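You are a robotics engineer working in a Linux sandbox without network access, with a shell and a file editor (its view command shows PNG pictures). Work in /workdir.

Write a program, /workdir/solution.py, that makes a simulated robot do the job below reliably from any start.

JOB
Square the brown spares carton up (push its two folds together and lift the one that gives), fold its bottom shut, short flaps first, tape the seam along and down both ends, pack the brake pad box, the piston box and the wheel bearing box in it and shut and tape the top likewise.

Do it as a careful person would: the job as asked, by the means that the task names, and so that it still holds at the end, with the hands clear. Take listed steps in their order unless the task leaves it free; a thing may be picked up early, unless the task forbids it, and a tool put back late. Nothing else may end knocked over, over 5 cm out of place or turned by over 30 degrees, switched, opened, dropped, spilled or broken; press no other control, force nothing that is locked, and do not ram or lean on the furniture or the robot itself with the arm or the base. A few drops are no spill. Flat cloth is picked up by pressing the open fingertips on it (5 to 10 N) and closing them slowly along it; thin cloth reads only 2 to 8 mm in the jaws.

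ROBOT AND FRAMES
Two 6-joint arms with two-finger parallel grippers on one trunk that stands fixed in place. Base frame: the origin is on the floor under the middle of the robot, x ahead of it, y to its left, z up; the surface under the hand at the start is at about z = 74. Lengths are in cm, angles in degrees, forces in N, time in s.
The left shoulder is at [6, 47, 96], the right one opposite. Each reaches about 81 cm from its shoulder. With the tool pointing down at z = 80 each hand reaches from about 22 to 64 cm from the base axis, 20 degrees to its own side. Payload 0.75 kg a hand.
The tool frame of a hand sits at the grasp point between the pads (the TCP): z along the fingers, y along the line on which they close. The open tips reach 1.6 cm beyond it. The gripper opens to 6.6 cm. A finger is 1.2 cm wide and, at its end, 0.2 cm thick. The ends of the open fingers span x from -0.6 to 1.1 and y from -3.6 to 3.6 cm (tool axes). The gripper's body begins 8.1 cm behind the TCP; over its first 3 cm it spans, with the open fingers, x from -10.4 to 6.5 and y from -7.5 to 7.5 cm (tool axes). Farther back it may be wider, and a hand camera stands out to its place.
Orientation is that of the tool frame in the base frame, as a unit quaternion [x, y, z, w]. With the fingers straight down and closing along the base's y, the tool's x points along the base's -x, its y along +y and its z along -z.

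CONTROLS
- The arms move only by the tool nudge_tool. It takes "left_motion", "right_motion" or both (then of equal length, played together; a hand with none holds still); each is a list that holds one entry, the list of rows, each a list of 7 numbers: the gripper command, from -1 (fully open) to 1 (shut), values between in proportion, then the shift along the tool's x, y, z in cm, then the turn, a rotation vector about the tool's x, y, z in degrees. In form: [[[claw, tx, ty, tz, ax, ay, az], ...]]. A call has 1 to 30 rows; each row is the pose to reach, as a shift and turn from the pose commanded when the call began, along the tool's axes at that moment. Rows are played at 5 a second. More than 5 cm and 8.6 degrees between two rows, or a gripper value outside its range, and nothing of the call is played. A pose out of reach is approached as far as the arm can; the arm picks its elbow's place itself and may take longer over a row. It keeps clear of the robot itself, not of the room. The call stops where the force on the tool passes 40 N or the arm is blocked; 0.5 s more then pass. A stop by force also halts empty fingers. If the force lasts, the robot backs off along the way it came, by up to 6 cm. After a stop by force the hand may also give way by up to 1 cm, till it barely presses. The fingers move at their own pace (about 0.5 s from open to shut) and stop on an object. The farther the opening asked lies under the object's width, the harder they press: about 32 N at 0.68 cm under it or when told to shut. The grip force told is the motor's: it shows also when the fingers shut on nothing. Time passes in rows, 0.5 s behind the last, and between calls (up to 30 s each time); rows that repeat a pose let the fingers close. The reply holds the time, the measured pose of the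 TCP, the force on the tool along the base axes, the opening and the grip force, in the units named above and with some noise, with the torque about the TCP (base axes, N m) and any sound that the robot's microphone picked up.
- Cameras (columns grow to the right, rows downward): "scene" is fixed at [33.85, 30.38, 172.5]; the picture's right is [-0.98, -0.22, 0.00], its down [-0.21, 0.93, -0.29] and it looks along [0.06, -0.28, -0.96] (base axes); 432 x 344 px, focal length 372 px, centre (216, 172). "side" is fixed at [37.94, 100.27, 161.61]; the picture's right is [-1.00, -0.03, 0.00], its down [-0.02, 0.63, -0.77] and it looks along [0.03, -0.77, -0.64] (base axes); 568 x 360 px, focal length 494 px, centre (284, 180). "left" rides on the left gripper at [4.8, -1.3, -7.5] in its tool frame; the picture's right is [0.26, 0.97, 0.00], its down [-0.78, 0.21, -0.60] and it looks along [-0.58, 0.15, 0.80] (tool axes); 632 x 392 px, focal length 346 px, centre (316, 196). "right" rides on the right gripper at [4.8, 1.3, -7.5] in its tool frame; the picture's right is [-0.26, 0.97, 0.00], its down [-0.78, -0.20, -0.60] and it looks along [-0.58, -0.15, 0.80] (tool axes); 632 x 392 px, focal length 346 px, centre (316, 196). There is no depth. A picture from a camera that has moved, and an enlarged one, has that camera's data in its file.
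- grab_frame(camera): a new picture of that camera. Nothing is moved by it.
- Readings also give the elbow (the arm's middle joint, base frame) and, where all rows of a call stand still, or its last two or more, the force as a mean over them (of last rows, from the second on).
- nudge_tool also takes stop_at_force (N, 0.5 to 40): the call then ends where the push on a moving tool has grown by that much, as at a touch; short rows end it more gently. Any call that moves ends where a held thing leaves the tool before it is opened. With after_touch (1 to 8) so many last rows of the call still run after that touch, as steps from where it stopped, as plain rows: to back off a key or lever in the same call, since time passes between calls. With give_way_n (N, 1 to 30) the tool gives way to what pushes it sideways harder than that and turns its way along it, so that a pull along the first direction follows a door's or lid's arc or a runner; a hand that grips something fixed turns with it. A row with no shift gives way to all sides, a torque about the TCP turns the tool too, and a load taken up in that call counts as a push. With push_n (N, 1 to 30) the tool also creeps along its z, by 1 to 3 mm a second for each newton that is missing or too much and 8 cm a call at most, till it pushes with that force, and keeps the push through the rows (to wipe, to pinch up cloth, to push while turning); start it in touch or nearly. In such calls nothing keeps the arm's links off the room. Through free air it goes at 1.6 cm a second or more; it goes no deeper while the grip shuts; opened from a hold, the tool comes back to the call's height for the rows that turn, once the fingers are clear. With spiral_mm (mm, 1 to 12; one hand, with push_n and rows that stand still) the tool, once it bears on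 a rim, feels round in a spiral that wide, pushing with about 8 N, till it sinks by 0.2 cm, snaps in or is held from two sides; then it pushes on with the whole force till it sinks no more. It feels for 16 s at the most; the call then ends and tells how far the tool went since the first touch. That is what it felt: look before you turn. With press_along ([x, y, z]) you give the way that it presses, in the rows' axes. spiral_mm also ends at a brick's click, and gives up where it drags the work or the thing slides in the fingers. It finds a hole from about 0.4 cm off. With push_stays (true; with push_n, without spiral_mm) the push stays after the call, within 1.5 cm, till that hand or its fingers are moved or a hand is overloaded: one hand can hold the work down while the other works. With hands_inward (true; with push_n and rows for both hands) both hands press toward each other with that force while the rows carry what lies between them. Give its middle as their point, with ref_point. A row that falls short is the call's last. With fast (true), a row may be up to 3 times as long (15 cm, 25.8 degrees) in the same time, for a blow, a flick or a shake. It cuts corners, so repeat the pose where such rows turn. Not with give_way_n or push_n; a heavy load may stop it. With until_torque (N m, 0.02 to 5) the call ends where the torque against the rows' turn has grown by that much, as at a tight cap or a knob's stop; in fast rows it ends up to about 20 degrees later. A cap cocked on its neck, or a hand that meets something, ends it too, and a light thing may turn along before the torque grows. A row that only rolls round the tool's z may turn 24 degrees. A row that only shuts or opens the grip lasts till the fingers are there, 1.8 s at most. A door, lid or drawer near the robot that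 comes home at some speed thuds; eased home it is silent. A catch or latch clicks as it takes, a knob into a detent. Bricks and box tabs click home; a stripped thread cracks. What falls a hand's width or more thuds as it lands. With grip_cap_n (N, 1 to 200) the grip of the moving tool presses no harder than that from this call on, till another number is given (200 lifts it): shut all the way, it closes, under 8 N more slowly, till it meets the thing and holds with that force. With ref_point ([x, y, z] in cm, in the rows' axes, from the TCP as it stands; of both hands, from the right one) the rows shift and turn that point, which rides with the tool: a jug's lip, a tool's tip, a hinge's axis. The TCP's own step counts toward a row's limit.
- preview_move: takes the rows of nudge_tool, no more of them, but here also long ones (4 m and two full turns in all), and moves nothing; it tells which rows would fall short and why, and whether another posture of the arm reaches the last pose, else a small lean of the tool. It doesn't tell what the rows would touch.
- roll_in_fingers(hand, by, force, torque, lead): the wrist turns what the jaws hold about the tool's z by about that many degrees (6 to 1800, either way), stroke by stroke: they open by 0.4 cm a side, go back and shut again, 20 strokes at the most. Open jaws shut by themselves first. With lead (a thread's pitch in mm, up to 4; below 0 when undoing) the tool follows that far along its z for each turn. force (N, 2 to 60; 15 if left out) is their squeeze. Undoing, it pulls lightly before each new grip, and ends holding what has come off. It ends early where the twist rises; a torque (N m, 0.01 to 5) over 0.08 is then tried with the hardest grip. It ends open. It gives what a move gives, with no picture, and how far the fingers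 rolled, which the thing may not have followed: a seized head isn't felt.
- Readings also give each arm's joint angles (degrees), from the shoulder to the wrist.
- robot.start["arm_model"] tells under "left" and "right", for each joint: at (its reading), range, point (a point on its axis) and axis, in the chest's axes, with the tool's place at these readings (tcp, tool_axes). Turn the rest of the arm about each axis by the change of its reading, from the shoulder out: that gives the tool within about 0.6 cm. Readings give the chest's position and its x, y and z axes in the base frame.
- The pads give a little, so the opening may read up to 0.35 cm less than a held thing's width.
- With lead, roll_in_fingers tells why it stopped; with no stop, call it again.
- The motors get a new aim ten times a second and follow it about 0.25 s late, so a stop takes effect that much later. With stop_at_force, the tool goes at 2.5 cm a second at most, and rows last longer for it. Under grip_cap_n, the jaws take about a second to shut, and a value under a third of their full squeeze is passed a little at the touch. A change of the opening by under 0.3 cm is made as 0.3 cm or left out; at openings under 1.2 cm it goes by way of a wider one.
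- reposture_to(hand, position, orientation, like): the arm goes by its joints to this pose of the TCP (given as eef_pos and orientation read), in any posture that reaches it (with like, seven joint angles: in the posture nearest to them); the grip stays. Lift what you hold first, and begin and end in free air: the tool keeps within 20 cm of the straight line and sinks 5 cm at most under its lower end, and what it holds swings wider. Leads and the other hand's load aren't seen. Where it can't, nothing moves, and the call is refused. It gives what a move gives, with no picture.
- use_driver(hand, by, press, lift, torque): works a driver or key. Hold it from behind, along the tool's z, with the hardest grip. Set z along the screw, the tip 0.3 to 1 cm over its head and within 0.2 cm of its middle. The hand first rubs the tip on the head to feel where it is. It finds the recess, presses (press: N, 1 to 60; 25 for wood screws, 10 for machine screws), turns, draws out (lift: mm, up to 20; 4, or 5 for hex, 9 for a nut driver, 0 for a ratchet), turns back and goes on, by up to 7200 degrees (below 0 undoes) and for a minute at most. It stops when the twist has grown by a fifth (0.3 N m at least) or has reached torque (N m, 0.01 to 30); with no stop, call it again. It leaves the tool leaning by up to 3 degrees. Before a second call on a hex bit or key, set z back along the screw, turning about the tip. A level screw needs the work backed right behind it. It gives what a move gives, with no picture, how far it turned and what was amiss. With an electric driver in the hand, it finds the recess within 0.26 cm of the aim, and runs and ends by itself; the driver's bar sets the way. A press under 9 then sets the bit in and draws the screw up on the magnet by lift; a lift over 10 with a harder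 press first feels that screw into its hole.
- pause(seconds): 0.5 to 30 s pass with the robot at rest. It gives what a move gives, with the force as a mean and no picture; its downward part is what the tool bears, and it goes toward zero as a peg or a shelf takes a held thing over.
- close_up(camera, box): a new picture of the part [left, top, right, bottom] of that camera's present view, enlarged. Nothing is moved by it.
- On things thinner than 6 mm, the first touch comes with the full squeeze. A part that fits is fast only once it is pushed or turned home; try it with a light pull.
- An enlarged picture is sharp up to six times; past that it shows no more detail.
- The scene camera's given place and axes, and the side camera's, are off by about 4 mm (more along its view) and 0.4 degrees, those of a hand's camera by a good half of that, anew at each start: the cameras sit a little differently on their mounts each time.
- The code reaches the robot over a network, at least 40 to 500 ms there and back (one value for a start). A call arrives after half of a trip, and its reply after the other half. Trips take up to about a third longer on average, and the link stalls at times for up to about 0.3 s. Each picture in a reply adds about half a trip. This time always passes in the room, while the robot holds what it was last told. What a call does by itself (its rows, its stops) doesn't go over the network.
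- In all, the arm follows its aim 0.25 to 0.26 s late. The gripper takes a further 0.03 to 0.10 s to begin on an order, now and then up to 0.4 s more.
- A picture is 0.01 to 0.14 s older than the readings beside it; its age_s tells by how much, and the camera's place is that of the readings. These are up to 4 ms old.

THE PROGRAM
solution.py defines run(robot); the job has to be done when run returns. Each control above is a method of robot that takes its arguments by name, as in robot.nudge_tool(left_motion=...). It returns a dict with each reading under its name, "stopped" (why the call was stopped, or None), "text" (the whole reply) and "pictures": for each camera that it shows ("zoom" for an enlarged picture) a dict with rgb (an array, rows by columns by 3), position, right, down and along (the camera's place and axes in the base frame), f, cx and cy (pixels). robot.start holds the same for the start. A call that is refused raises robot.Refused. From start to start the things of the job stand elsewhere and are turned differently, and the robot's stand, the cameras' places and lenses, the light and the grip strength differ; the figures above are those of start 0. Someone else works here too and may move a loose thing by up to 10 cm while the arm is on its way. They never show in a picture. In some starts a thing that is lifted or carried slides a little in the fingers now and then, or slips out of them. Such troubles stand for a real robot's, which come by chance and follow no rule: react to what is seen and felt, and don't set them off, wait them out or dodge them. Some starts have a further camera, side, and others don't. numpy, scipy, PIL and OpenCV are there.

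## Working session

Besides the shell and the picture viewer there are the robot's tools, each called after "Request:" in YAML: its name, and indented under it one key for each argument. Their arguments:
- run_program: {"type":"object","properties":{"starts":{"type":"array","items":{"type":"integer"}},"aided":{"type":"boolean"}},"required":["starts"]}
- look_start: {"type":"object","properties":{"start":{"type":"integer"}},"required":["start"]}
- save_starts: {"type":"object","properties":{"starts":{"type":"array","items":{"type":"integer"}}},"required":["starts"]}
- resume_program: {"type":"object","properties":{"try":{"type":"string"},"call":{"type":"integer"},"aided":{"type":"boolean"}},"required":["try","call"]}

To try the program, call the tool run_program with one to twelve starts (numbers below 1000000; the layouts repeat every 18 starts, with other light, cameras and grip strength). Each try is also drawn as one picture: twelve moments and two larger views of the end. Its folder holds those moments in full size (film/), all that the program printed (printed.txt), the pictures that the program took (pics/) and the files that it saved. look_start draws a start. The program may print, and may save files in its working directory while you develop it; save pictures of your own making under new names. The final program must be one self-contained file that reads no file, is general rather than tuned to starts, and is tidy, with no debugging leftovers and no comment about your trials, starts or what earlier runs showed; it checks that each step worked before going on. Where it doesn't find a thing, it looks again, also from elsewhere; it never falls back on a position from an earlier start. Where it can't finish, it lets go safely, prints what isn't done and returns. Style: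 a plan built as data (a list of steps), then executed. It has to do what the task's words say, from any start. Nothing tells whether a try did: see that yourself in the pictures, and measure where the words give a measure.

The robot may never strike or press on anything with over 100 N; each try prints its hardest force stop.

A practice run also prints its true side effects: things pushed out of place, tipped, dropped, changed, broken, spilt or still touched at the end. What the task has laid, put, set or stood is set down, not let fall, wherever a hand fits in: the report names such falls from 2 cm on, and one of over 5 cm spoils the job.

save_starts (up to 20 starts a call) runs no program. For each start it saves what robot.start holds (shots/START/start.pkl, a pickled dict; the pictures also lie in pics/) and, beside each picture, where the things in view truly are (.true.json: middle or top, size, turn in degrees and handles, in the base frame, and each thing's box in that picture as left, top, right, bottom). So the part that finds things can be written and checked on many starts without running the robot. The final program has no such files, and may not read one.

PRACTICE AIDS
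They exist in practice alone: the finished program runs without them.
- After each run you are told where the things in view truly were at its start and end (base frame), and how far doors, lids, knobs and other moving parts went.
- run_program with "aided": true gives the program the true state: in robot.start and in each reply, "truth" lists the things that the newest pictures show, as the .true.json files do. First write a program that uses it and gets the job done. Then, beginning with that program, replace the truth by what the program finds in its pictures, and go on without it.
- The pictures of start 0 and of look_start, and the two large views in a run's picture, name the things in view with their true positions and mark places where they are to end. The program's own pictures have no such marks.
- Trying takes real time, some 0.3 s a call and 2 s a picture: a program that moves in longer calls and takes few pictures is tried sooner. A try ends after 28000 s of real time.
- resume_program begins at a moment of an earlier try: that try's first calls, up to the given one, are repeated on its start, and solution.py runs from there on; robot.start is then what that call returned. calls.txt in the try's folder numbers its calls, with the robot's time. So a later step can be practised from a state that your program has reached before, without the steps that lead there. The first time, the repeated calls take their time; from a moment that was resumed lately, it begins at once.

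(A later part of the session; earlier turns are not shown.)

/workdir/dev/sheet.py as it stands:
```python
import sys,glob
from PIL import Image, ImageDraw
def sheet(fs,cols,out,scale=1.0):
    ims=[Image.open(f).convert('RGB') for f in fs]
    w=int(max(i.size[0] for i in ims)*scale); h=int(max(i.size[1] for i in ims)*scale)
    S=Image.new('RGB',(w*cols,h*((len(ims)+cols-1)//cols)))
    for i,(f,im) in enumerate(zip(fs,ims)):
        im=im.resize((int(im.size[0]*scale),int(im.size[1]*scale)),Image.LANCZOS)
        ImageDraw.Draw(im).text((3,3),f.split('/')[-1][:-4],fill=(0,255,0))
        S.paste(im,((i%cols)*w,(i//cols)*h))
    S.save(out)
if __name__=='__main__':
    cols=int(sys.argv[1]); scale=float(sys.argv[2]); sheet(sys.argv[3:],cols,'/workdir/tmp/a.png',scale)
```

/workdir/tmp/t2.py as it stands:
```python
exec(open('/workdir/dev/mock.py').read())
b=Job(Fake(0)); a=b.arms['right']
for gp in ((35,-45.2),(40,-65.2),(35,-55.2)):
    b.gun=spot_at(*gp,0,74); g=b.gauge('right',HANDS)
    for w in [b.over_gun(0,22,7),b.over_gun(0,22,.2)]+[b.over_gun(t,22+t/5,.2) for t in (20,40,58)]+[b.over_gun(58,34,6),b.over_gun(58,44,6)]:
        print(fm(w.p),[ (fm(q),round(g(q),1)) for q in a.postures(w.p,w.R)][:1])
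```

```bash
cd /workdir; cat old/f_job.py; cat dev/dev5.py; cat dev/mk.sh dev/last.sh
```

```text
# --------------------------------------------------------------------------- the job
FLAT_PLACE, TAPE_PLACE, PACK_PLACE = (41, -8, -90), (40.5, -16, -101), (40.5, 2, -90)
ON_FLAPS, ON_BOTTOM = 12.55, 5.35           # height of the middle of the walls
PIVOT, GRASP = 105, 1.6                     # the gun's angle in the fingers, and where they take its handle


class Job(Watcher):
    def both(self, stages, **options):
        self.move({hand: [stage[hand] for stage in stages] for hand in HANDS}, **options)

    def ready_both(self, stages):
        self.get_ready({hand: [stage[hand] for stage in stages] for hand in HANDS}, ('carton',))
        self.settle(*HANDS)

    def place(self, where):
        return spot_at(*where, self.level)

    def carry(self, goal, heights, rolls=(0, 0), lift=0, lean=86):
        """Takes the carton between both hands to the goal, rolling it about its length on the way."""
        start = self.carton

        def at(share, up, gap=0, push=6):
            height, roll = (a + share * (b - a) for a, b in (heights, rolls))
            return between_hands(start.toward(goal, share), height + up, roll, gap, push, lean)

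        take = [at(0, 0, 3.5, 0), at(0, 0, 1, 0), at(0, 0, 0, 0), at(0, 0)]
        bring = [at(share, lift) for share in np.linspace(0, 1, 7)]
        leave = [at(1, 0.1), at(1, 0.1, 0, 0), at(1, 0.1, 3.5, 0)]
        self.ready_both(take + bring + leave)
        self.both(take[1:], speed=0.7, hold=3)
        self.both(bring, speed=1.5, spin=5)
        self.both(leave[:1], speed=0.8, hold=1)
        self.both(leave[1:], speed=0.8)
        self.carton = goal

    def fold_flaps(self, height, flap, shorts_down):
        """Folds the short flaps in and, holding them there, creases one long flap down over them."""
        body = self.carton.raised(height)
        if shorts_down:
            come = [astride(body, flap, 90, -4, 3.5), astride(body, flap, 90, 2.5, 1.5)]
        else:
            come = [astride(body, flap, 0, 5.5, 4), astride(body, flap, 0, 5.5, 1), astride(body, flap, 0, 5.5)]
            come += [astride(body, flap, angle, reach, 0, 15 / reach) for angle, reach in
                     ((8, 5.5), (20, 5.5), (35, 5.5), (50, 5.2), (65, 4.5), (80, 3.7), (92, 3))]

        def down(roll=0, gap=6.6):
            return astride(body, flap, 100, 2.5, 0, 6, roll, gap)

        crease = [down(roll) for roll in range(0, 81, 10)] + [down(80, gap) for gap in (6.2, 5.7, 5.2, 4.8, 4.4)]
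        leave = [down(80, 5.5), down(80), down(40), down(), astride(body, flap, 90, 2.5, 1.5), astride(body, flap, 90, -4, 3.5)]
        self.ready_both(come + crease + leave)
        self.both(come[1:], speed=0.8)
        self.both(crease, speed=0.8, spin=5, hold=3)
        self.both(leave, speed=1.2, spin=6)

    def shut_flaps(self, height):
        """Presses both long flaps flat; the left hand stays to hold them."""
        body = self.carton.raised(height)

        def back(angle, lift=0, push=0):
            p, force = on_long_flap(body, 1, 5.5, 5, angle, lift, push)
            return Way(p, leaning(-body.along, 45), SHUT, force, PAD)

        def front(angle, lift=0, push=0):
            p, force = on_long_flap(body, -1, -0.5, 6, angle, lift, push)
            return holding(body)._replace(p=p, force=force)

        come = {'left': [front(25, 4), front(30, 0.5)], 'right': [back(25, 4), back(28, 1)]}
        first = [back(angle, 0, push) for angle, push in ((30, 0.5), (40, 1.5), (52, 2.5), (65, 3.5), (78, 4), (90, 6))]
        second = [front(angle, 0, push) for angle, push in ((38, 1), (50, 2), (63, 3), (75, 3.5), (85, 3.5))]
        second += [holding(body, lift=0.5, push=3), holding(body, push=8), holding(body)]
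        leave = [back(90), back(90, 3), back(90, 8)]
        self.get_ready({'left': come['left'] + second, 'right': come['right'] + first + leave}, ('carton',))
        self.settle(*HANDS)
        self.move(come, speed=1.2)
        self.move({'right': first}, speed=0.8)
        self.move({'left': second}, speed=0.7, hold=1)
        self.move({'right': leave}, speed=1.5)

    def over_gun(self, tilt, lean, up=0):
        """The hand on the gun's handle while the gun stands on its nose, tilted up by that angle."""
        length = 24.75 - GRASP
        p = self.gun.at(GRASP + length * (1 - cos(tilt)) + 2.9 * sin(tilt), 0, length * sin(tilt) + 2.9 * cos(tilt) + up)
        return Way(p, leaning(self.gun.along, lean))

    def take_gun(self):
        """Lifts the gun by its handle, so that it swings down in the fingers and hangs from them."""
        arm = self.arms['right']
        come = [self.over_gun(0, 4, 7)._replace(claw=OPEN), self.over_gun(0, 4, 0.2)]
        rise = [self.over_gun(tilt, 4 + tilt / 2, 0.2) for tilt in (10, 20, 30, 40, 50, 58)] + [self.over_gun(58, 34, 6)]
        self.get_ready({'right': come + rise}, ('gun',))
        self.settle('right')
        self.move({'right': come[1:]}, speed=1.5)
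        self.move({'right': [Way(None, claw=SHUT)]}, hold=4, grip_cap_n=200)
        self.blocks['gun'] = []
        arm.load = 0.2, np.zeros(3)
        self.move({'right': rise}, speed=1.8)
        self.find_grip()
        if self.grip.pivot < PIVOT - 3:
            self.move({'right': [self.over_gun(58, 34 + PIVOT - self.grip.pivot, 6)]}, spin=2, hold=2)
            self.find_grip()

    def return_gun(self):
        """Stands the gun on its nose where it lay, and lays it down."""
        arm = self.arms['right']
        lean = self.grip.pivot - 64
        self.move({'right': [self.over_gun(64, lean, 7), self.over_gun(64, lean, 1)]}, speed=2, spin=4)
        arm.load, arm.held = (0.2, np.zeros(3)), np.zeros((0, 4))
        self.move({'right': [self.over_gun(tilt, 4 + (lean - 4) * tilt / 64, 0.2) for tilt in (55, 45, 35, 25, 15, 6, 0)]},
                  speed=1.5)
        arm.load = None
        self.move({'right': [Way(None, claw=OPEN)]}, hold=3)
        self.move({'right': [self.over_gun(0, 4, 8)]}, speed=2)

    def roller(self, body, along, up, slant, push=(0, 0), across=0):
        """The roller's middle, measured from the middle of the seam."""
        return self.grip.way(body.at(along, across, 5.25 + up), body.along, slant, push[0] * body.along + push[1] * Z)

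    def start_tape(self, height):
        body = self.carton.raised(height)
        roller = partial(self.roller, body)
        self.move({'right': [roller(26, 0, 20, across=7), roller(15, 3, 35, across=9), roller(0, 3, 45, across=11),
                             roller(-14, 3, 45, across=9), roller(-15, 2, 38), roller(-13.8, -1, 28), roller(-13, -4.8, 18)]})
        self.mark('wall')
        self.move({'right': [roller(-11.85, -4.8, 18), roller(-11.85, -4.8, 18, (4, 0)), roller(-11.85, -4.8, 18, (9, 0))],
                   'left': [holding(body), holding(body, brace=-1), holding(body, brace=-3.5)]}, speed=0.4, hold=4)
        self.mark('stick')
        self.move({'right': [roller(-11.85, -4, 18, (7.5, 2)), roller(-11.85, -1.2, 23, (7, 3))]}, speed=0.4)
        self.mark('up')
        self.move({'right': [roller(-11.85, -0.2, 24, (4, 2)), roller(-11.6, 0.8, 24, (3, 0.5)), roller(-10.6, 1, 24, (2, -1)),
                             roller(-9, 1, 24, (1.5, -2.5))],
                   'left': [holding(body, brace=-1.5), holding(body), holding(body), holding(body)]}, speed=0.3)
        self.mark('edge')

    def tape(self, height, started=False):
        if not started: self.start_tape(height)
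        body = self.carton.raised(height)
        roller = partial(self.roller, body)
        self.move({'left': [holding(body, push=0), holding(body, 0, 0.5, 0.8, 0), holding(body, 0, -6.2, 0.8, 0),
                            holding(body, 0, -6.2, 0, 11)]}, speed=1)
        self.mark('band')
        self.move({'right': [roller(-8, 1, 24, (4, -8)), roller(0, 1, 27, (4, -8)), roller(8, 1, 34, (4, -8))],
                   'left': [holding(body, 0, -6.2, 0, 11, -1.5)]*3}, speed=0.6)
        self.mark('top')
        self.end_tape(height)

    def end_tape(self, height):
        body = self.carton.raised(height)
        roller = partial(self.roller, body)
        self.move({'left': [holding(body, 0, -6.2, 0, 0), holding(body, 0, -6.2, 1, 0), holding(body, -2, 0.5, 1, 0),
                            holding(body, -2, 0.5)]}, speed=1)
        self.move({'right': [roller(9.5, 1, 40, (3.5, -7)), roller(11, 1, 44, (2.5, -3)), roller(13.2, 1, 48, (1, 0))]}, speed=0.4, spin=2)
        self.mark('far')
        self.move({'right': [roller(13.2, -1.2, 54), roller(11.85, -1.2, 54), roller(11.85, -1.2, 54, (-7, -1))],
                   'left': [holding(body, -2, 0.5)] * 2 + [holding(body, -2, 0.5, brace=3)]}, speed=0.4, hold=2)
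        self.mark('over')
        for depth in (2.5, 4, 5.5, 6.5):
            self.move({'right': [roller(11.85, -depth, 54, (-7, -3))], 'left': [holding(body, -2, 0.5, brace=3)]}, speed=0.4)
            self.mark(f'down{depth}')
        for slant in (46, 38, 30, 24):
            self.move({'right': [roller(11.85, -6.5, slant, (-5, -1))], 'left': [holding(body, -2, 0.5, brace=2)]}, speed=0.8, spin=2)
            self.mark(f'cut{slant}')
        self.move({'right': [roller(11.85, -6.5, 26), roller(14.5, -5.5, 26), roller(19, 1, 18)],
                   'left': [holding(body, -2, 0.5)] * 3}, speed=1)
        self.move({'left': [holding(body, -2, 0.5, 0, 0), holding(body, -2, 0, 9, 0)]}, speed=1.5)
# ---------------------------------------------------------------- dev helpers
import pickle, os, sys, time, traceback
from PIL import Image
np.set_printoptions(precision=2, suppress=True, linewidth=160)
_LOG = open('log.txt', 'w')
def print(*a): _LOG.write(' '.join(str(x) for x in a) + '\n'); _LOG.flush()
def fm(v, n=1): return '(' + ' '.join(f'{x:.{n}f}' for x in np.ravel(v)).replace('-0 ', '0 ') + ')'
FROM = None
def devclass(Base):
  class Dev(Base):
    def __init__(s, robot):
        s.truth = {}; s.hist = {}; s.mem = {}; s.nview = 0; s.tag = ''; s.vlog = []
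        super().__init__(robot)
        if FROM:
            hist = pickle.load(open(f'/workdir/runs/{FROM}/state.pkl', 'rb')); t = robot.start['clock']
            k = min(hist, key=lambda x: abs(x - t)); tr = s.truth; s.__dict__.update(pickle.loads(hist[k])); s.truth.update(tr)
            s.hist = {a: v for a, v in hist.items() if a <= k}; print('resumed', t, k); s.take(robot.start)
    def note(s, r):
        for t in r.get('truth', []) or []: s.truth[t['name'].replace('brown spares carton', 'C')] = dict(t, seen=getattr(s,'reply',r)['clock'])
        ex = [f'{k}={r[k]}' for k in r if 'cx and cy' not in k and not k.startswith(('stops so', 'left_', 'right_', 'chest', 'left joints', 'right joints')) and k not in ('stopped', 'text', 'clock', 'truth', 'pictures', 'arm_model', 'taken')]
        if r.get('stopped'): ex.append('STOPPED ' + str(r['stopped']))
        if ex: print('   >>', r.get('clock'), ex)
    def take(s, r):
        s.note(r); return super().take(r)
    def save(s):
        s.hist[s.reply['clock']] = pickle.dumps({k: v for k, v in s.__dict__.items() if k not in ('robot', 'reply', 'hist', 'vlog', 'views')})
    def dump(s):
        pickle.dump(s.hist, open('state.pkl', 'wb'))
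        pickle.dump((s.arms, s.vlog, getattr(s, 'landmarks', None)), open('views.pkl', 'wb'))
    def snap(s, hand):
        r = s.robot.grab_frame(camera=hand); s.note(r); v = View(s.arms[hand], r['pictures'][hand]); s.nview += 1; s.vlog.append(dict(n=s.nview, tag=s.tag, t=s.reply['clock'], view=v, truth=dict(s.truth), width=s.width(hand)))
        Image.fromarray(v.rgb).save(f'v{s.nview:03d}{s.tag}{hand[0]}.jpg', quality=85); return v
    def pic(s, cam, name=None, box=None):
        r = s.robot.grab_frame(camera=cam) if box is None else s.robot.close_up(camera=cam, box=[int(b) for b in box]); s.note(r)
        p = r['pictures'][cam if box is None else 'zoom']
        if name: Image.fromarray(p['rgb']).save(name + '.png')
        return p
    def zoom(s, cam, Xp, half, name=None):
        p = s.mem.get(cam)
        if p is None: p = s.mem[cam] = {k: (v.shape if k == 'rgb' else v) for k, v in s.pic(cam).items()}
        d = np.asarray(Xp) - p['position']; z = d @ p['along']; u = p['cx'] + p['f'] * (d @ p['right']) / z; v = p['cy'] + p['f'] * (d @ p['down']) / z
        H, W = p['rgb'][:2]; r = half * p['f'] / z; rw = r * W / H
        try: return s.pic(cam, name, [max(0, u - rw), max(0, v - r), min(W, u + rw), min(H, v + r)])
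        except s.robot.Refused: return s.pic(cam, name)
    def state(s, tag='', hands=''):
        T = s.truth; o = f'[{s.reply["clock"]:.1f}] {tag} '
        if 'C' in T: o += f"C{fm(T['C']['centre'])} y{T['C']['yaw']:.0f} t{T['C']['tilt']} "
        o += 'W' + fm([T['C ' + k]['now'] for k in ('left wall', 'right wall') if 'C ' + k in T][:1], 1)
        for e in ('bottom', 'top'):
            o += ' ' + e[0] + fm([T.get(f'C {k} {e} flap', {'now': np.nan})['now'] for k in ('left', 'right', 'front', 'back')], 0)
        for h in hands:
            h = {'l': 'left', 'r': 'right'}[h]; a = s.arms[h]; p, R = a.pose_of(a.aim); m = a.point(a.at)
            o += f" |{h[0]}{fm(m)} e{fm(m - p - R @ a.at)} F{fm(s.reply.get(h + '_mean force', s.reply[h + '_contact_force']), 0)}"
        print(o.replace('-0)', '0)'))
  Dev.__qualname__ = 'Dev'
  return Dev
def run(robot):
    import types; global Dev; Dev = devclass(TOP); m = types.ModuleType(__name__); m.__dict__.update(globals()); sys.modules[__name__] = m
    b = Dev(robot); t = time.time()
    try: main(b)
    except Trouble as e: print('TROUBLE', e, traceback.format_exc()[-500:])
    except Exception as e: print('CRASH', traceback.format_exc()[-1200:])
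    print('real', round(time.time() - t), 'clock', b.reply['clock']); b.dump()
#!/bin/bash
cd /workdir; cat src/[a-y]_*.py dev/dev5.py "$@" > solution.py; python3 -m py_compile solution.py && echo ok
#!/bin/bash
# last.sh cols scale glob : log + sheet of newest run
cd /workdir; rm -f tmp/a.png; R=$(ls -d runs/* | sort -t/ -k2 -n | tail -1); cut -c1-220 $R/log.txt; [ -n "$3" ] && ls $R/$3 >/dev/null 2>&1 && python3 dev/sheet.py $1 $2 $R/$3; true
```

```bash
cd /workdir; for f in e23 e27 e29 e47 e48; do echo "#### $f"; cat dev/$f.py; done
```

```text
#### e23
FROM='036_start0'
LEAD=vec(0,0,1.7); TRAIL=vec(1,0,1.7)
def main(b):
    b.zoom('scene',(44,-12,80),25); c,eL,eH=b.cframe(); A=c-10.5*eL; B=c+10.5*eL
    def ways(th,f):
        aA=np.interp(th,[20,90],[22,40]); aC=np.interp(th,[20,90,140],[15,30,40])
        return Way(A+(sin(aA)-0.25)*Z-0.3*sin(th)*eL,leaning(eL,aA),force=-1.5*Z+f*eL,at=LEAD),Way(B+15*(cos(th)*eL+sin(th)*Z)+0.1*eL+np.interp(th,[10,60,90],[-0.35,-0.35,0])*Z,leaning(-eL,aC),force=-f*eL,at=LEAD)
    def arc(ths,fs,**k):
        w=[ways(t,f) for t,f in zip(ths,fs)]; b.go(left=[x[0] for x in w],right=[x[1] for x in w],**k)
    def look(tag): b.zoom('side',c+8*Z,18,tag); b.state(tag,'lr')
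    arc([12,16,22,30,40],[10,10,9,8,6],speed=0.8); look('a040')
    arc([50,60,70,80,88],[5,4,3,2,1],speed=1.5); look('a090')
    c,eL,eH=b.cframe(); B=c+10.5*eL
    b.go(left=[Way(A-8*eL+4*Z,None,at=LEAD),Way(A-18*eL+22*Z-5*eH,None,at=LEAD)],right=[ways(88,1)[1]])
    def top(th,v=3,up=0): return Way(B+15*(cos(th)*eL+sin(th)*Z)+(0.6+up)*Z,leaning(-eL,np.interp(th,[90,150],[30,40])),force=-v*Z,at=LEAD)
    for m in (140,165):
        b.go(right=[top(t) for t in np.linspace(95,m,6)],speed=1.5,hold=3); look(f'b{m}a')
        b.go(right=[top(t) for t in np.linspace(m,90,6)],speed=1.5); b.state('','r')
        b.go(right=[top(90,0,2)],speed=1,hold=5); look(f'b{m}b'); w=b.truth['C left wall']['now']
        if abs(w-90)>20: break
        B=b.cframe()[0]+10.5*eL
        b.go(right=[top(w,0,2),top(w)],speed=1)
#### e27
FROM='044_start0'
LEAD=vec(0,0,1.7); TRAIL=vec(1,0,1.7)
def main(b):
    b.zoom('scene',(44,-12,80),25); c,eL,eH=b.cframe(); A=c-10.5*eL; B=c+10.5*eL
    def look(tag): b.zoom('side',c+8*Z,18,tag); b.state(tag,'lr')
    L=b.arms['left'].point(LEAD); r=(B-L)@eL; print(r); Bh=L+r*eL; Bh[2]=74.35
    def low(d,f=1.5):
        u=cos(d)*eL-sin(d)*Z; return Way(Bh-r*u+0.1*Z,leaning(eL,54),force=f*u,at=LEAD)
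    top=Way(B+15.15*Z,leaning(-eL,30),force=-7*Z,at=LEAD)
    b.go(left=[low(0)],right=[top])
    for m in (20,40):
        b.go(left=[low(d) for d in np.linspace(m-15,m,4)],speed=1); look(f'a{m}')
    b.go(left=[low(d,1) for d in np.linspace(35,0,8)],speed=1.5); look('b')
    b.go(left=[Way(L-4*eL+1*Z,None,at=LEAD)]); b.go(right=[Way(B+18*Z,None,at=LEAD)],speed=1,hold=3); look('c')
    b.take(b.robot.pause(seconds=20)); look('d')
#### e29
FROM='047_start0'
LEAD=vec(0,0,1.7); TRAIL=vec(1,0,1.7)
def main(b):
    b.zoom('scene',(44,-12,80),25); c,eL,eH=b.cframe(); w=b.truth['C left wall']['now']
    b.go(left=[Way(b.arms['left'].point(LEAD)+10*Z,None,at=LEAD)],right=[Way(b.arms['right'].point(LEAD)+8*Z,None,at=LEAD)])
    H,C,t=gunframe(b)
    b.jump('right',H+vec(18,-2,16),leaning(X,25)); b.pic('right','g0')
    M=c+7.7*Z+7.5*cos(w)*eL; print('M',M,eL)
    S={'left':1,'right':-1}
    def ways(M,eL,roll,gap,f,claw=0.0):
        o={}
        for h,s in S.items():
            R=turn(-eL,roll)@leaning(s*eL,86)
            o[h]=Way(M-s*(10.9+gap)*eL,R,claw,force=s*f*eL,at=TIP)
        return o
    def go(ws,**k): b.go(left=[w['left'] for w in ws],right=[w['right'] for w in ws],**k)
    def look(tag): b.zoom('side',M+5*Z,26,tag); b.state(tag,'lr')
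    w0=ways(M+5*Z,eL,0,3,0)
    for h in S: print(h,[fm(q,0) for q in b.arms[h].postures(w0[h].p,w0[h].R)]); b.jump(h,w0[h].p,w0[h].R,at=TIP)
    go([ways(M,eL,0,2,0)]); go([ways(M,eL,0,0,0)],speed=0.7); go([ways(M,eL,0,0,6)],hold=2); look('a0')
    M1=vec(40,-6,74+12.55); e1=-Y
    go([ways(M+9*Z-3*X,eL,20,0,6)],speed=2); look('a1')
    go([ways(M1+4*Z,e1,90,0,6)],speed=2,spin=5); look('a2')
    go([ways(M1,e1,90,0,6)],speed=1); look('a3')
    go([ways(M1,e1,90,0,0),ways(M1,e1,90,3,0)],speed=1,hold=2); look('a4'); b.zoom('scene',M1,25,'a5'); b.state()
    print(b.truth['C'])
#### e47
FROM='072_start0'
def main(b):
    for a in b.arms.values(): a.held=np.zeros((0,4))
    a=b.arms['right']; a.claw=OPEN; b.glide('right',a.aim); b.glide('right',a.aim+vec(0,-18,0,0,0,0),3)
    b.zoom('scene',(40,-15,85),35,'f0'); b.update(); print(b.truth['red tape gun'])
    M,eL,eW=sframe(b); b.carton(M,eL,91.8); M[2]=74+8.9; N=vec(40.5,1,M[2]); e2=-Y
    best=None
    for r0 in (90,-90):
        ws=[pways(M,eL,r0,3,0),pways(M,eL,r0,0,0),pways(M,eL,r0,0,6),pways(M+4.5*Z,eL,r0,0,6)]
        ws+=[pways(M+4.5*Z+k*(N-M),unit(eL+k*(e2-eL)),r0*(1-2*k),0,6) for k in np.arange(1,7)/6]
        ws+=[pways(N+0.2*Z,e2,-r0,0,6),pways(N+0.2*Z,e2,-r0,0,0),pways(N+0.2*Z,e2,-r0,3,0)]
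        P={h:[w[h] for w in ws] for h in HANDS}
        try: q={h:b.posture_for(h,P[h],('carton',)) for h in HANDS}; print(r0,q); best=ws,P
        except Trouble as e: print(r0,e)
    ws,P=best; t=time.time()
    b.get_ready(P,('carton',)); print('planning',time.time()-t); b.settle(*HANDS); b.zoom('scene',M,25,'f1'); b.state('f1','lr')
    both(b,ws[1:3],speed=0.5,hold=3); both(b,ws[3:4],speed=1); b.zoom('scene',M,25,'f2'); b.state('f2','lr')
    both(b,ws[4:7],speed=1.5,spin=5); b.zoom('scene',M,25,'f3'); b.state('f3','lr')
    both(b,ws[7:10],speed=1.5,spin=5); b.zoom('scene',N,25,'f4'); b.state('f4','lr')
    both(b,ws[10:11],speed=0.7,hold=2); b.zoom('scene',N,25,'f5'); b.state('f5','lr')
    both(b,ws[11:],speed=0.7); b.zoom('scene',N,25,'f6'); b.state('f6','lr')
#### e48
FROM='073_start0'
def main(b):
    b.zoom('scene',(42,10,80),35); b.update(); 
    M,eL,eW=uframe(b); b.carton(M,eL,92); l=b.arms['left']; r=b.arms['right']
    b.travel('right',b.ik('right',vec(35,-30,100),leaning(X,20)))
    for k,(n,lean,pl,hd,W,L,z,off) in enumerate([('piston box',27,27,43,2.7,5.5,6.7,0.8),('brake pad box',26,32,-36,3.1,-5,5.8,2.2),('wheel bearing box',32,32,-36,3.1,-5,7.2,1.7)]):
        t=b.truth[n]; c=vec(*t['centre']); sz=t['size']; opts=[]
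        for s in (1,-1):
            d=s*about_z(t['yaw'])[:,0]; g=c+off*d+(sz[2]/2+0.15)*Z; R=leaning(d,lean)
            ws=[Way(g+7*Z,R,OPEN),Way(g,R)]
            try: q=b.posture_for('left',ws,(n,)); opts.append((np.abs(q[3:]-vec(0,70,0)).sum(),ws,q))
            except Trouble as e: print(e)
        _,ws,q=min(opts,key=lambda o:o[0]); l.claw=OPEN; b.travel('left',q); b.settle('left')
        b.pic('left',f'g{k}0'); b.go(left=ws[1:],speed=1.5); b.go(left=[Way(None,claw=SHUT)],hold=5,grip_cap_n=15)
        b.go(left=ws[:1] and [ws[0]._replace(claw=SHUT)],speed=1.5); b.pic('left',f'g{k}1'); p,R=l.pose; t=b.truth[n]
        print(n,b.width('left'),b.reply['left_grasp_force'],'rel',fm(R.T@(vec(*t['centre'])-p)),'tilt',t['tilt'],'F',b.reply['left_contact_force'],b.reply['left_moment'])
        del b.blocks[n]; l.held=vec(*[(*(ws[1].R.T@(c+u*about_z(t['yaw'])[:,0]-ws[1].p)),2.4) for u in (-2.5,0,2.5)])
        d=eW*cos(hd)-eL*sin(hd); P=M+W*eW-L*eL; R=leaning(d,pl); w=b.width('left')
        ws=[Way(P+24*Z,R),Way(P+z*Z,R)]; b.get_ready({'left':ws},('carton',)); b.settle('left'); b.pic('left',f'g{k}2')
        b.go(left=ws[1:],speed=1.2,hold=2); b.zoom('scene',M+10*Z,18,f'g{k}3'); b.state('down','l'); print('   ',b.truth[n])
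        b.go(left=[Way(None,claw=claw_for(min(6.6,w+1.0)))],hold=4); l.held=np.zeros((0,4)); b.go(left=ws[:1],speed=1.5); b.pic('left',f'g{k}4'); b.state('up','l'); print('   ',b.truth[n])
        M,eL,eW=uframe(b)
```

```bash
cd /workdir; for f in e49 e50 e52 e53 mock2 m2; do echo "#### $f"; cat dev/$f.py; done; cat cal/load.py cal/t2.py cal/t3.py; ls runs | tail -8
```

```text
#### e49
FROM='076_start0'
def main(b):
    b.see(17.9); [b.blocks.pop(n,0) for n in ('piston box','brake pad box','wheel bearing box')]
    for n in ('piston box','brake pad box','wheel bearing box'): b.truth.pop(n,0)
    up=b.update
    def u2():
        up(); [b.blocks.pop(n,0) for n in ('piston box','brake pad box','wheel bearing box')]
    b.update=u2
    b.fold_flaps(ON_BOTTOM,-1,False); b.see(17.9,'a1')
    b.fold_flaps(ON_BOTTOM,1,True); b.see(17.3,'a2')
    b.carry(b.place(TAPE_PLACE),(6.5,6.5),lean=65); b.see(17.3,'a25')
    b.shut_flaps(ON_BOTTOM); b.see(10.6,'a3'); b.state('','l'); b.pic('left','a4')
    H,C,t=gunframe(b); b.gun=b.mem['gun']=spot_at(H[0],H[1],t['yaw'],74); b.take_gun(); b.zoom('scene',(45,-35,92),25,'a5')
#### e50
FROM='077_start0'
def main(b):
    b.see(10.6); [b.blocks.pop(n,0) for n in ('piston box','brake pad box','wheel bearing box')]
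    H,C,t=gunframe(b); b.gun=spot_at(H[0],H[1],t['yaw'],74); b.take_gun(); b.zoom('scene',(45,-35,92),25,'a5')
    b.tape(ON_BOTTOM); b.return_gun(); b.see(10.6,'z0'); print(b.truth['red tape gun'])
    p,R=look_pose('right',b.carton.at(28,0,22),b.carton.at(11,0,7),-Z); b.travel('right',b.ik('right',p,R)); b.pic('right','z1'); b.zoom('side',b.carton.at(-11,0,8),10,'z2')
#### e52
FROM='078_start0'
import re
def main(b):
    a=b.arms['left']; p0,R0=a.sent
    for lean,skew,z in [(63,18,84.4),(47,32,84.4),(42,32,84.4),(38,32,84.4),(47,18,84.4),(47,32,86),(47,32,88),(63,18,88),(63,18,91.6)]:
        R=leaning(about_z(-11-skew)@X,lean)@about_z(180); rows=[]
        xs=np.arange(40,24,-1.0)
        for x in xs:
            p=vec(x,-13,z)-R@LEAD; rows.append([1.0,*map(float,R0.T@(p-p0)),*map(float,turn_of(R0.T@R))])
        t=b.robot.preview_move(left_motion=[rows])['text']
        m=re.search(r'row (\d+)[^;]*; short by ([\d.]+)',t)
        if m:
            x=xs[int(m[1])-1]+float(m[2]); q=a.nearest(vec(x,-13,z)-R@LEAD,R,a.aim); P,r=balls_of(a,q,SHUT)
            g=b.gauge('left',('carton','right','table','leaflet'))(q)
            print(lean,skew,z,'xmin',x,'model clear %.1f'%g, fm(P[15]),fm(P[16]),m[0][:60])
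        else: print(lean,skew,z,t[:200])
#### e53
TOP=Looker
def main(b):
    b.tag='cal'; b.calibrate(); b.save(); b.tag='sur'
    for a in b.arms.values(): print(fm(a.offset,2),fm(a.mount,2),fm(a.shift,2))
    for h,x,y in (('right',44,-52),('left',42,-2),('left',50,16),('left',46,34),('right',42,-16)):
        if b.view_over(h,vec(x,y,74)) is None: print('no view',h,x,y)
    b.pic('scene','scene'); b.save()
#### mock2
import pickle,time,glob,sys
for f in sorted(glob.glob('/workdir/src/[a-y]_*.py')): exec(compile(open(f).read(),f.split('/')[-1],'exec'))
np.set_printoptions(precision=1, suppress=True, linewidth=160)
def fm(v, n=0): return '(' + ' '.join(f'{x:.{n}f}' for x in np.ravel(v)) + ')'
class Fake:
    Refused=KeyError
    def __init__(s,k): s.start=pickle.load(open(f'/workdir/shots/{k}/start.pkl','rb'))
def mock(Base):
  class M(Base):
    rows=0
    def play(s,rows,**o):
        s.rows+=max(map(len,rows.values()))
        for h,st in rows.items():
            a=s.arms[h]; g=s.gauge(h,('carton','table','gun' if h=='right' else '')+(HANDS if len(rows)>1 else ())); Q=np.array([a.aim]+[x[0] for x in st])
            c=min(g(q) for q in Q); j=np.abs(np.diff(Q,axis=0)).max(); d=max(np.linalg.norm(a.links(q)[1][3]-a.shoulder) for q in Q); rm=min(map(a.room,Q))
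            if c<0.5 or j>14 or d>58.5 or rm<6: print(f'   {sys._getframe(2).f_code.co_name}:{sys._getframe(2).f_lineno} {h} clear {c:.1f} jump {j:.0f} reach {d:.1f} room {rm:.0f}',fm(Q[0]),fm(Q[-1]))
            a.aim,a.claw,a.force,a.at=st[-1]; a.read=a.aim-a.offset
    def snap(s,h): print('snap',h,fm(s.arms[h].aim),fm(s.arms[h].point(s.lens[h][0])),s.rows); return True
  return M
#### m2
exec(open('/workdir/dev/mock2.py').read())
for k in (0,10):
    b=mock(Looker)(Fake(k)); target=vec(70,-10,86); t=time.time()
    for sightings in SIGHTINGS[:3 if k==0 else 1]:
        for hand, side in SIDES.items():
            for x,y,z,spin in sightings:
                if not b.view_from(hand, (b.viewpoint(hand, vec(x, y * side, z) + out * vec(-1, side, 0), target, spin + more) for out in (0, 4, 8) for more in (0, 25, -25))): print('none',hand,x,y,z,spin)
    for h,x,y in (('right',44,-52),('left',42,-2),('left',50,16),('left',46,34),('right',42,-16)):
        if b.view_over(h,vec(x,y,74)) is None: print('no view',h,x,y)
    print(time.time()-t)
import pickle,time,glob,sys,types,builtins
for f in sorted(glob.glob('/workdir/src/[a-y]_*.py')): exec(compile(open(f).read(),f.split('/')[-1],'exec'))
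from PIL import Image
np.set_printoptions(precision=2, suppress=True, linewidth=170)
def fm(v, n=1): return '(' + ' '.join(f'{x:.{n}f}' for x in np.ravel(v)) + ')'
G=globals()
class U(pickle.Unpickler):
    def find_class(s,m,n): return G[n] if n in G and 'run_path' in m else super().find_class(m,n)
def load(run):
    arms,vlog,lm=U(open(f'/workdir/runs/{run}/views.pkl','rb')).load()
    for d in vlog: d['view'].locate(); d['view'].__dict__.pop('tints',0)
    return arms,vlog,lm
def outline(view,hulls,img=None,col=(0,255,0)):
    img=view.rgb.copy() if img is None else img; m=cover(view,hulls)
    cv2.drawContours(img,cv2.findContours(m,cv2.RETR_LIST,cv2.CHAIN_APPROX_NONE)[0],-1,col,1); return img
def sheet(ims,cols,scale=1):
    ims=[cv2.resize(i,None,fx=scale,fy=scale,interpolation=cv2.INTER_AREA) for i in ims]; ims+=[0*ims[0]]*(-len(ims)%cols)
    Image.fromarray(np.vstack([np.hstack(ims[i:i+cols]) for i in range(0,len(ims),cols)])).save('/workdir/tmp/a.png')
exec(open('/workdir/cal/load.py').read())
arms,vlog,lm=load('084_start10'); V=[d['view'] for d in vlog if d['tag']=='sur']; T=vlog[-1]['truth']; ims=[]
def fingers(v,claw=OPEN):
    p,R=v.tool; out=[]
    for s in (1,-1):
        y=1.65*(1-claw); pts=[(x,s*(y+dy),z) for x,dy,z in [(-0.1,-0.1,1.8),(1.2,-0.1,1.8),(-0.1,0.4,1.8),(1.2,0.4,1.8),(-2.9,0.4,-4.6),(2.9,0.4,-4.6),(-2.9,2.8,-4.6),(2.9,2.8,-4.6)]]
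        out.append(p+vec(*pts)@R.T)
    return out
for v in V: v.hidden=cover(v,fingers(v)); v.backdrop=0*v.hidden; ims.append(outline(v,fingers(v),col=(255,0,255)))
def test(name,colours,shape,true,whole,per=180):
    sc=[likeness(v,colours,whole) for v in V]
    for use in [range(5)]+[[k] for k in range(5)]:
        t=time.time(); f=Fit([V[k] for k in use],[sc[k] for k in use],lambda x,y,a: spot_at(x,y,a,74).holds(shape),true+(2,-1.5,10),(1,1,4))
        if f.best>300: print(name,list(use),'err',fm(f.values-true,2),'merit %.0f misfit %.3f firm %.0f t %.1f'%(f.best,f.misfit,f.firmness(np.diag([.5,.5,3])),time.time()-t))
        if len(use)>1:
            for v,im in zip(V,ims): outline(v,f.shape(*f.values),im)
for n,(c,s) in BOXES.items(): test(n,[c],box_shape(s),vec(*T[n]['centre'][:2],T[n]['yaw']),True)
print([k for k in T if not k.startswith('C ')], T.get('red tape gun'))
t=T['C left wall']; e=about_z(-86)@X; print(T['C inside'],t)
c=(vec(*T['C front top flap']['centre'])+vec(*T['C front bottom flap']['centre']))/2+7.5*e
test('flat',['card'],lying_shape(2),vec(*c[:2],-86),False)
test('gun',['red','tape'],[h+2.9*Z for h in gun_shapes()],vec(35,-65.2,0),False)
sheet(ims,2,1)
exec(open('/workdir/cal/load.py').read())
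arms,vlog,lm=load('084_start10')
def board(P):
    rng=np.random.default_rng(0); P=P[(P[:,2]>76)&(P[:,2]<110)&(P[:,0]>45)&(P[:,0]<110)]; best=np.zeros(0)
    for _ in range(400):
        a,b,c=P[rng.choice(len(P),3,False)]; n=unit(cross(b-a,c-a))
        on=P[np.abs((P-a)@n)<0.5]
        if 0.2<abs(n[2])<0.8 and len(on)>len(best): best=on
    m=best.mean(0); n=np.linalg.svd(best-m,full_matrices=False)[2][2]; R=frame(n*np.sign(n[2]),y=Z); q=(best-m)@R
    lo,hi=np.percentile(q,[1,99],axis=0); print(len(P),len(best),'tilt',math.degrees(math.asin(abs(n[2]))),'head',heading(R[:,0]),lo,hi,q.min(0),q.max(0),'mid',m+R@(lo+hi)/2,'foot',m-R[:,1]*(m[2]-74)/R[2,1])
board(lm); print(vlog[-1]['truth']['leaflet'])
V=[d['view'] for d in vlog if d['tag']=='sur']
for v in V: v.hidden=np.zeros(v.rgb.shape[:2],np.uint8); v.backdrop=v.hidden
ring = np.array([(cos(a), sin(a), 0) for a in range(0, 360, 15)])
sc=[likeness(V[0],['red','tape'])]
f=Fit(V[:1],sc,lambda a,b,u,v,r,w,h: spot_at(40,-65.2,0,76.9).holds([CORNERS*((b-a)/2,w,h)+((a+b)/2,0,0),np.vstack([r*ring+(u,v,z) for z in (-2.4,2.4)])]),(-6,6,12,2.95,5,1,1.6),[.4]*7); print(f.values,f.misfit)
im=outline(V[0],f.shape(*f.values))[30:310,130:330]; Image.fromarray(np.hstack([cv2.resize(x,None,fx=2.5,fy=2.5,interpolation=0) for x in (im,np.uint8(127*(1+sc[0][30:310,130:330,None]*np.ones(3))))])).save('/workdir/tmp/a.png')
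078_start0
079_start0
080_start0
081_start0
082_start0
083_start0
083_start10
084_start10
```

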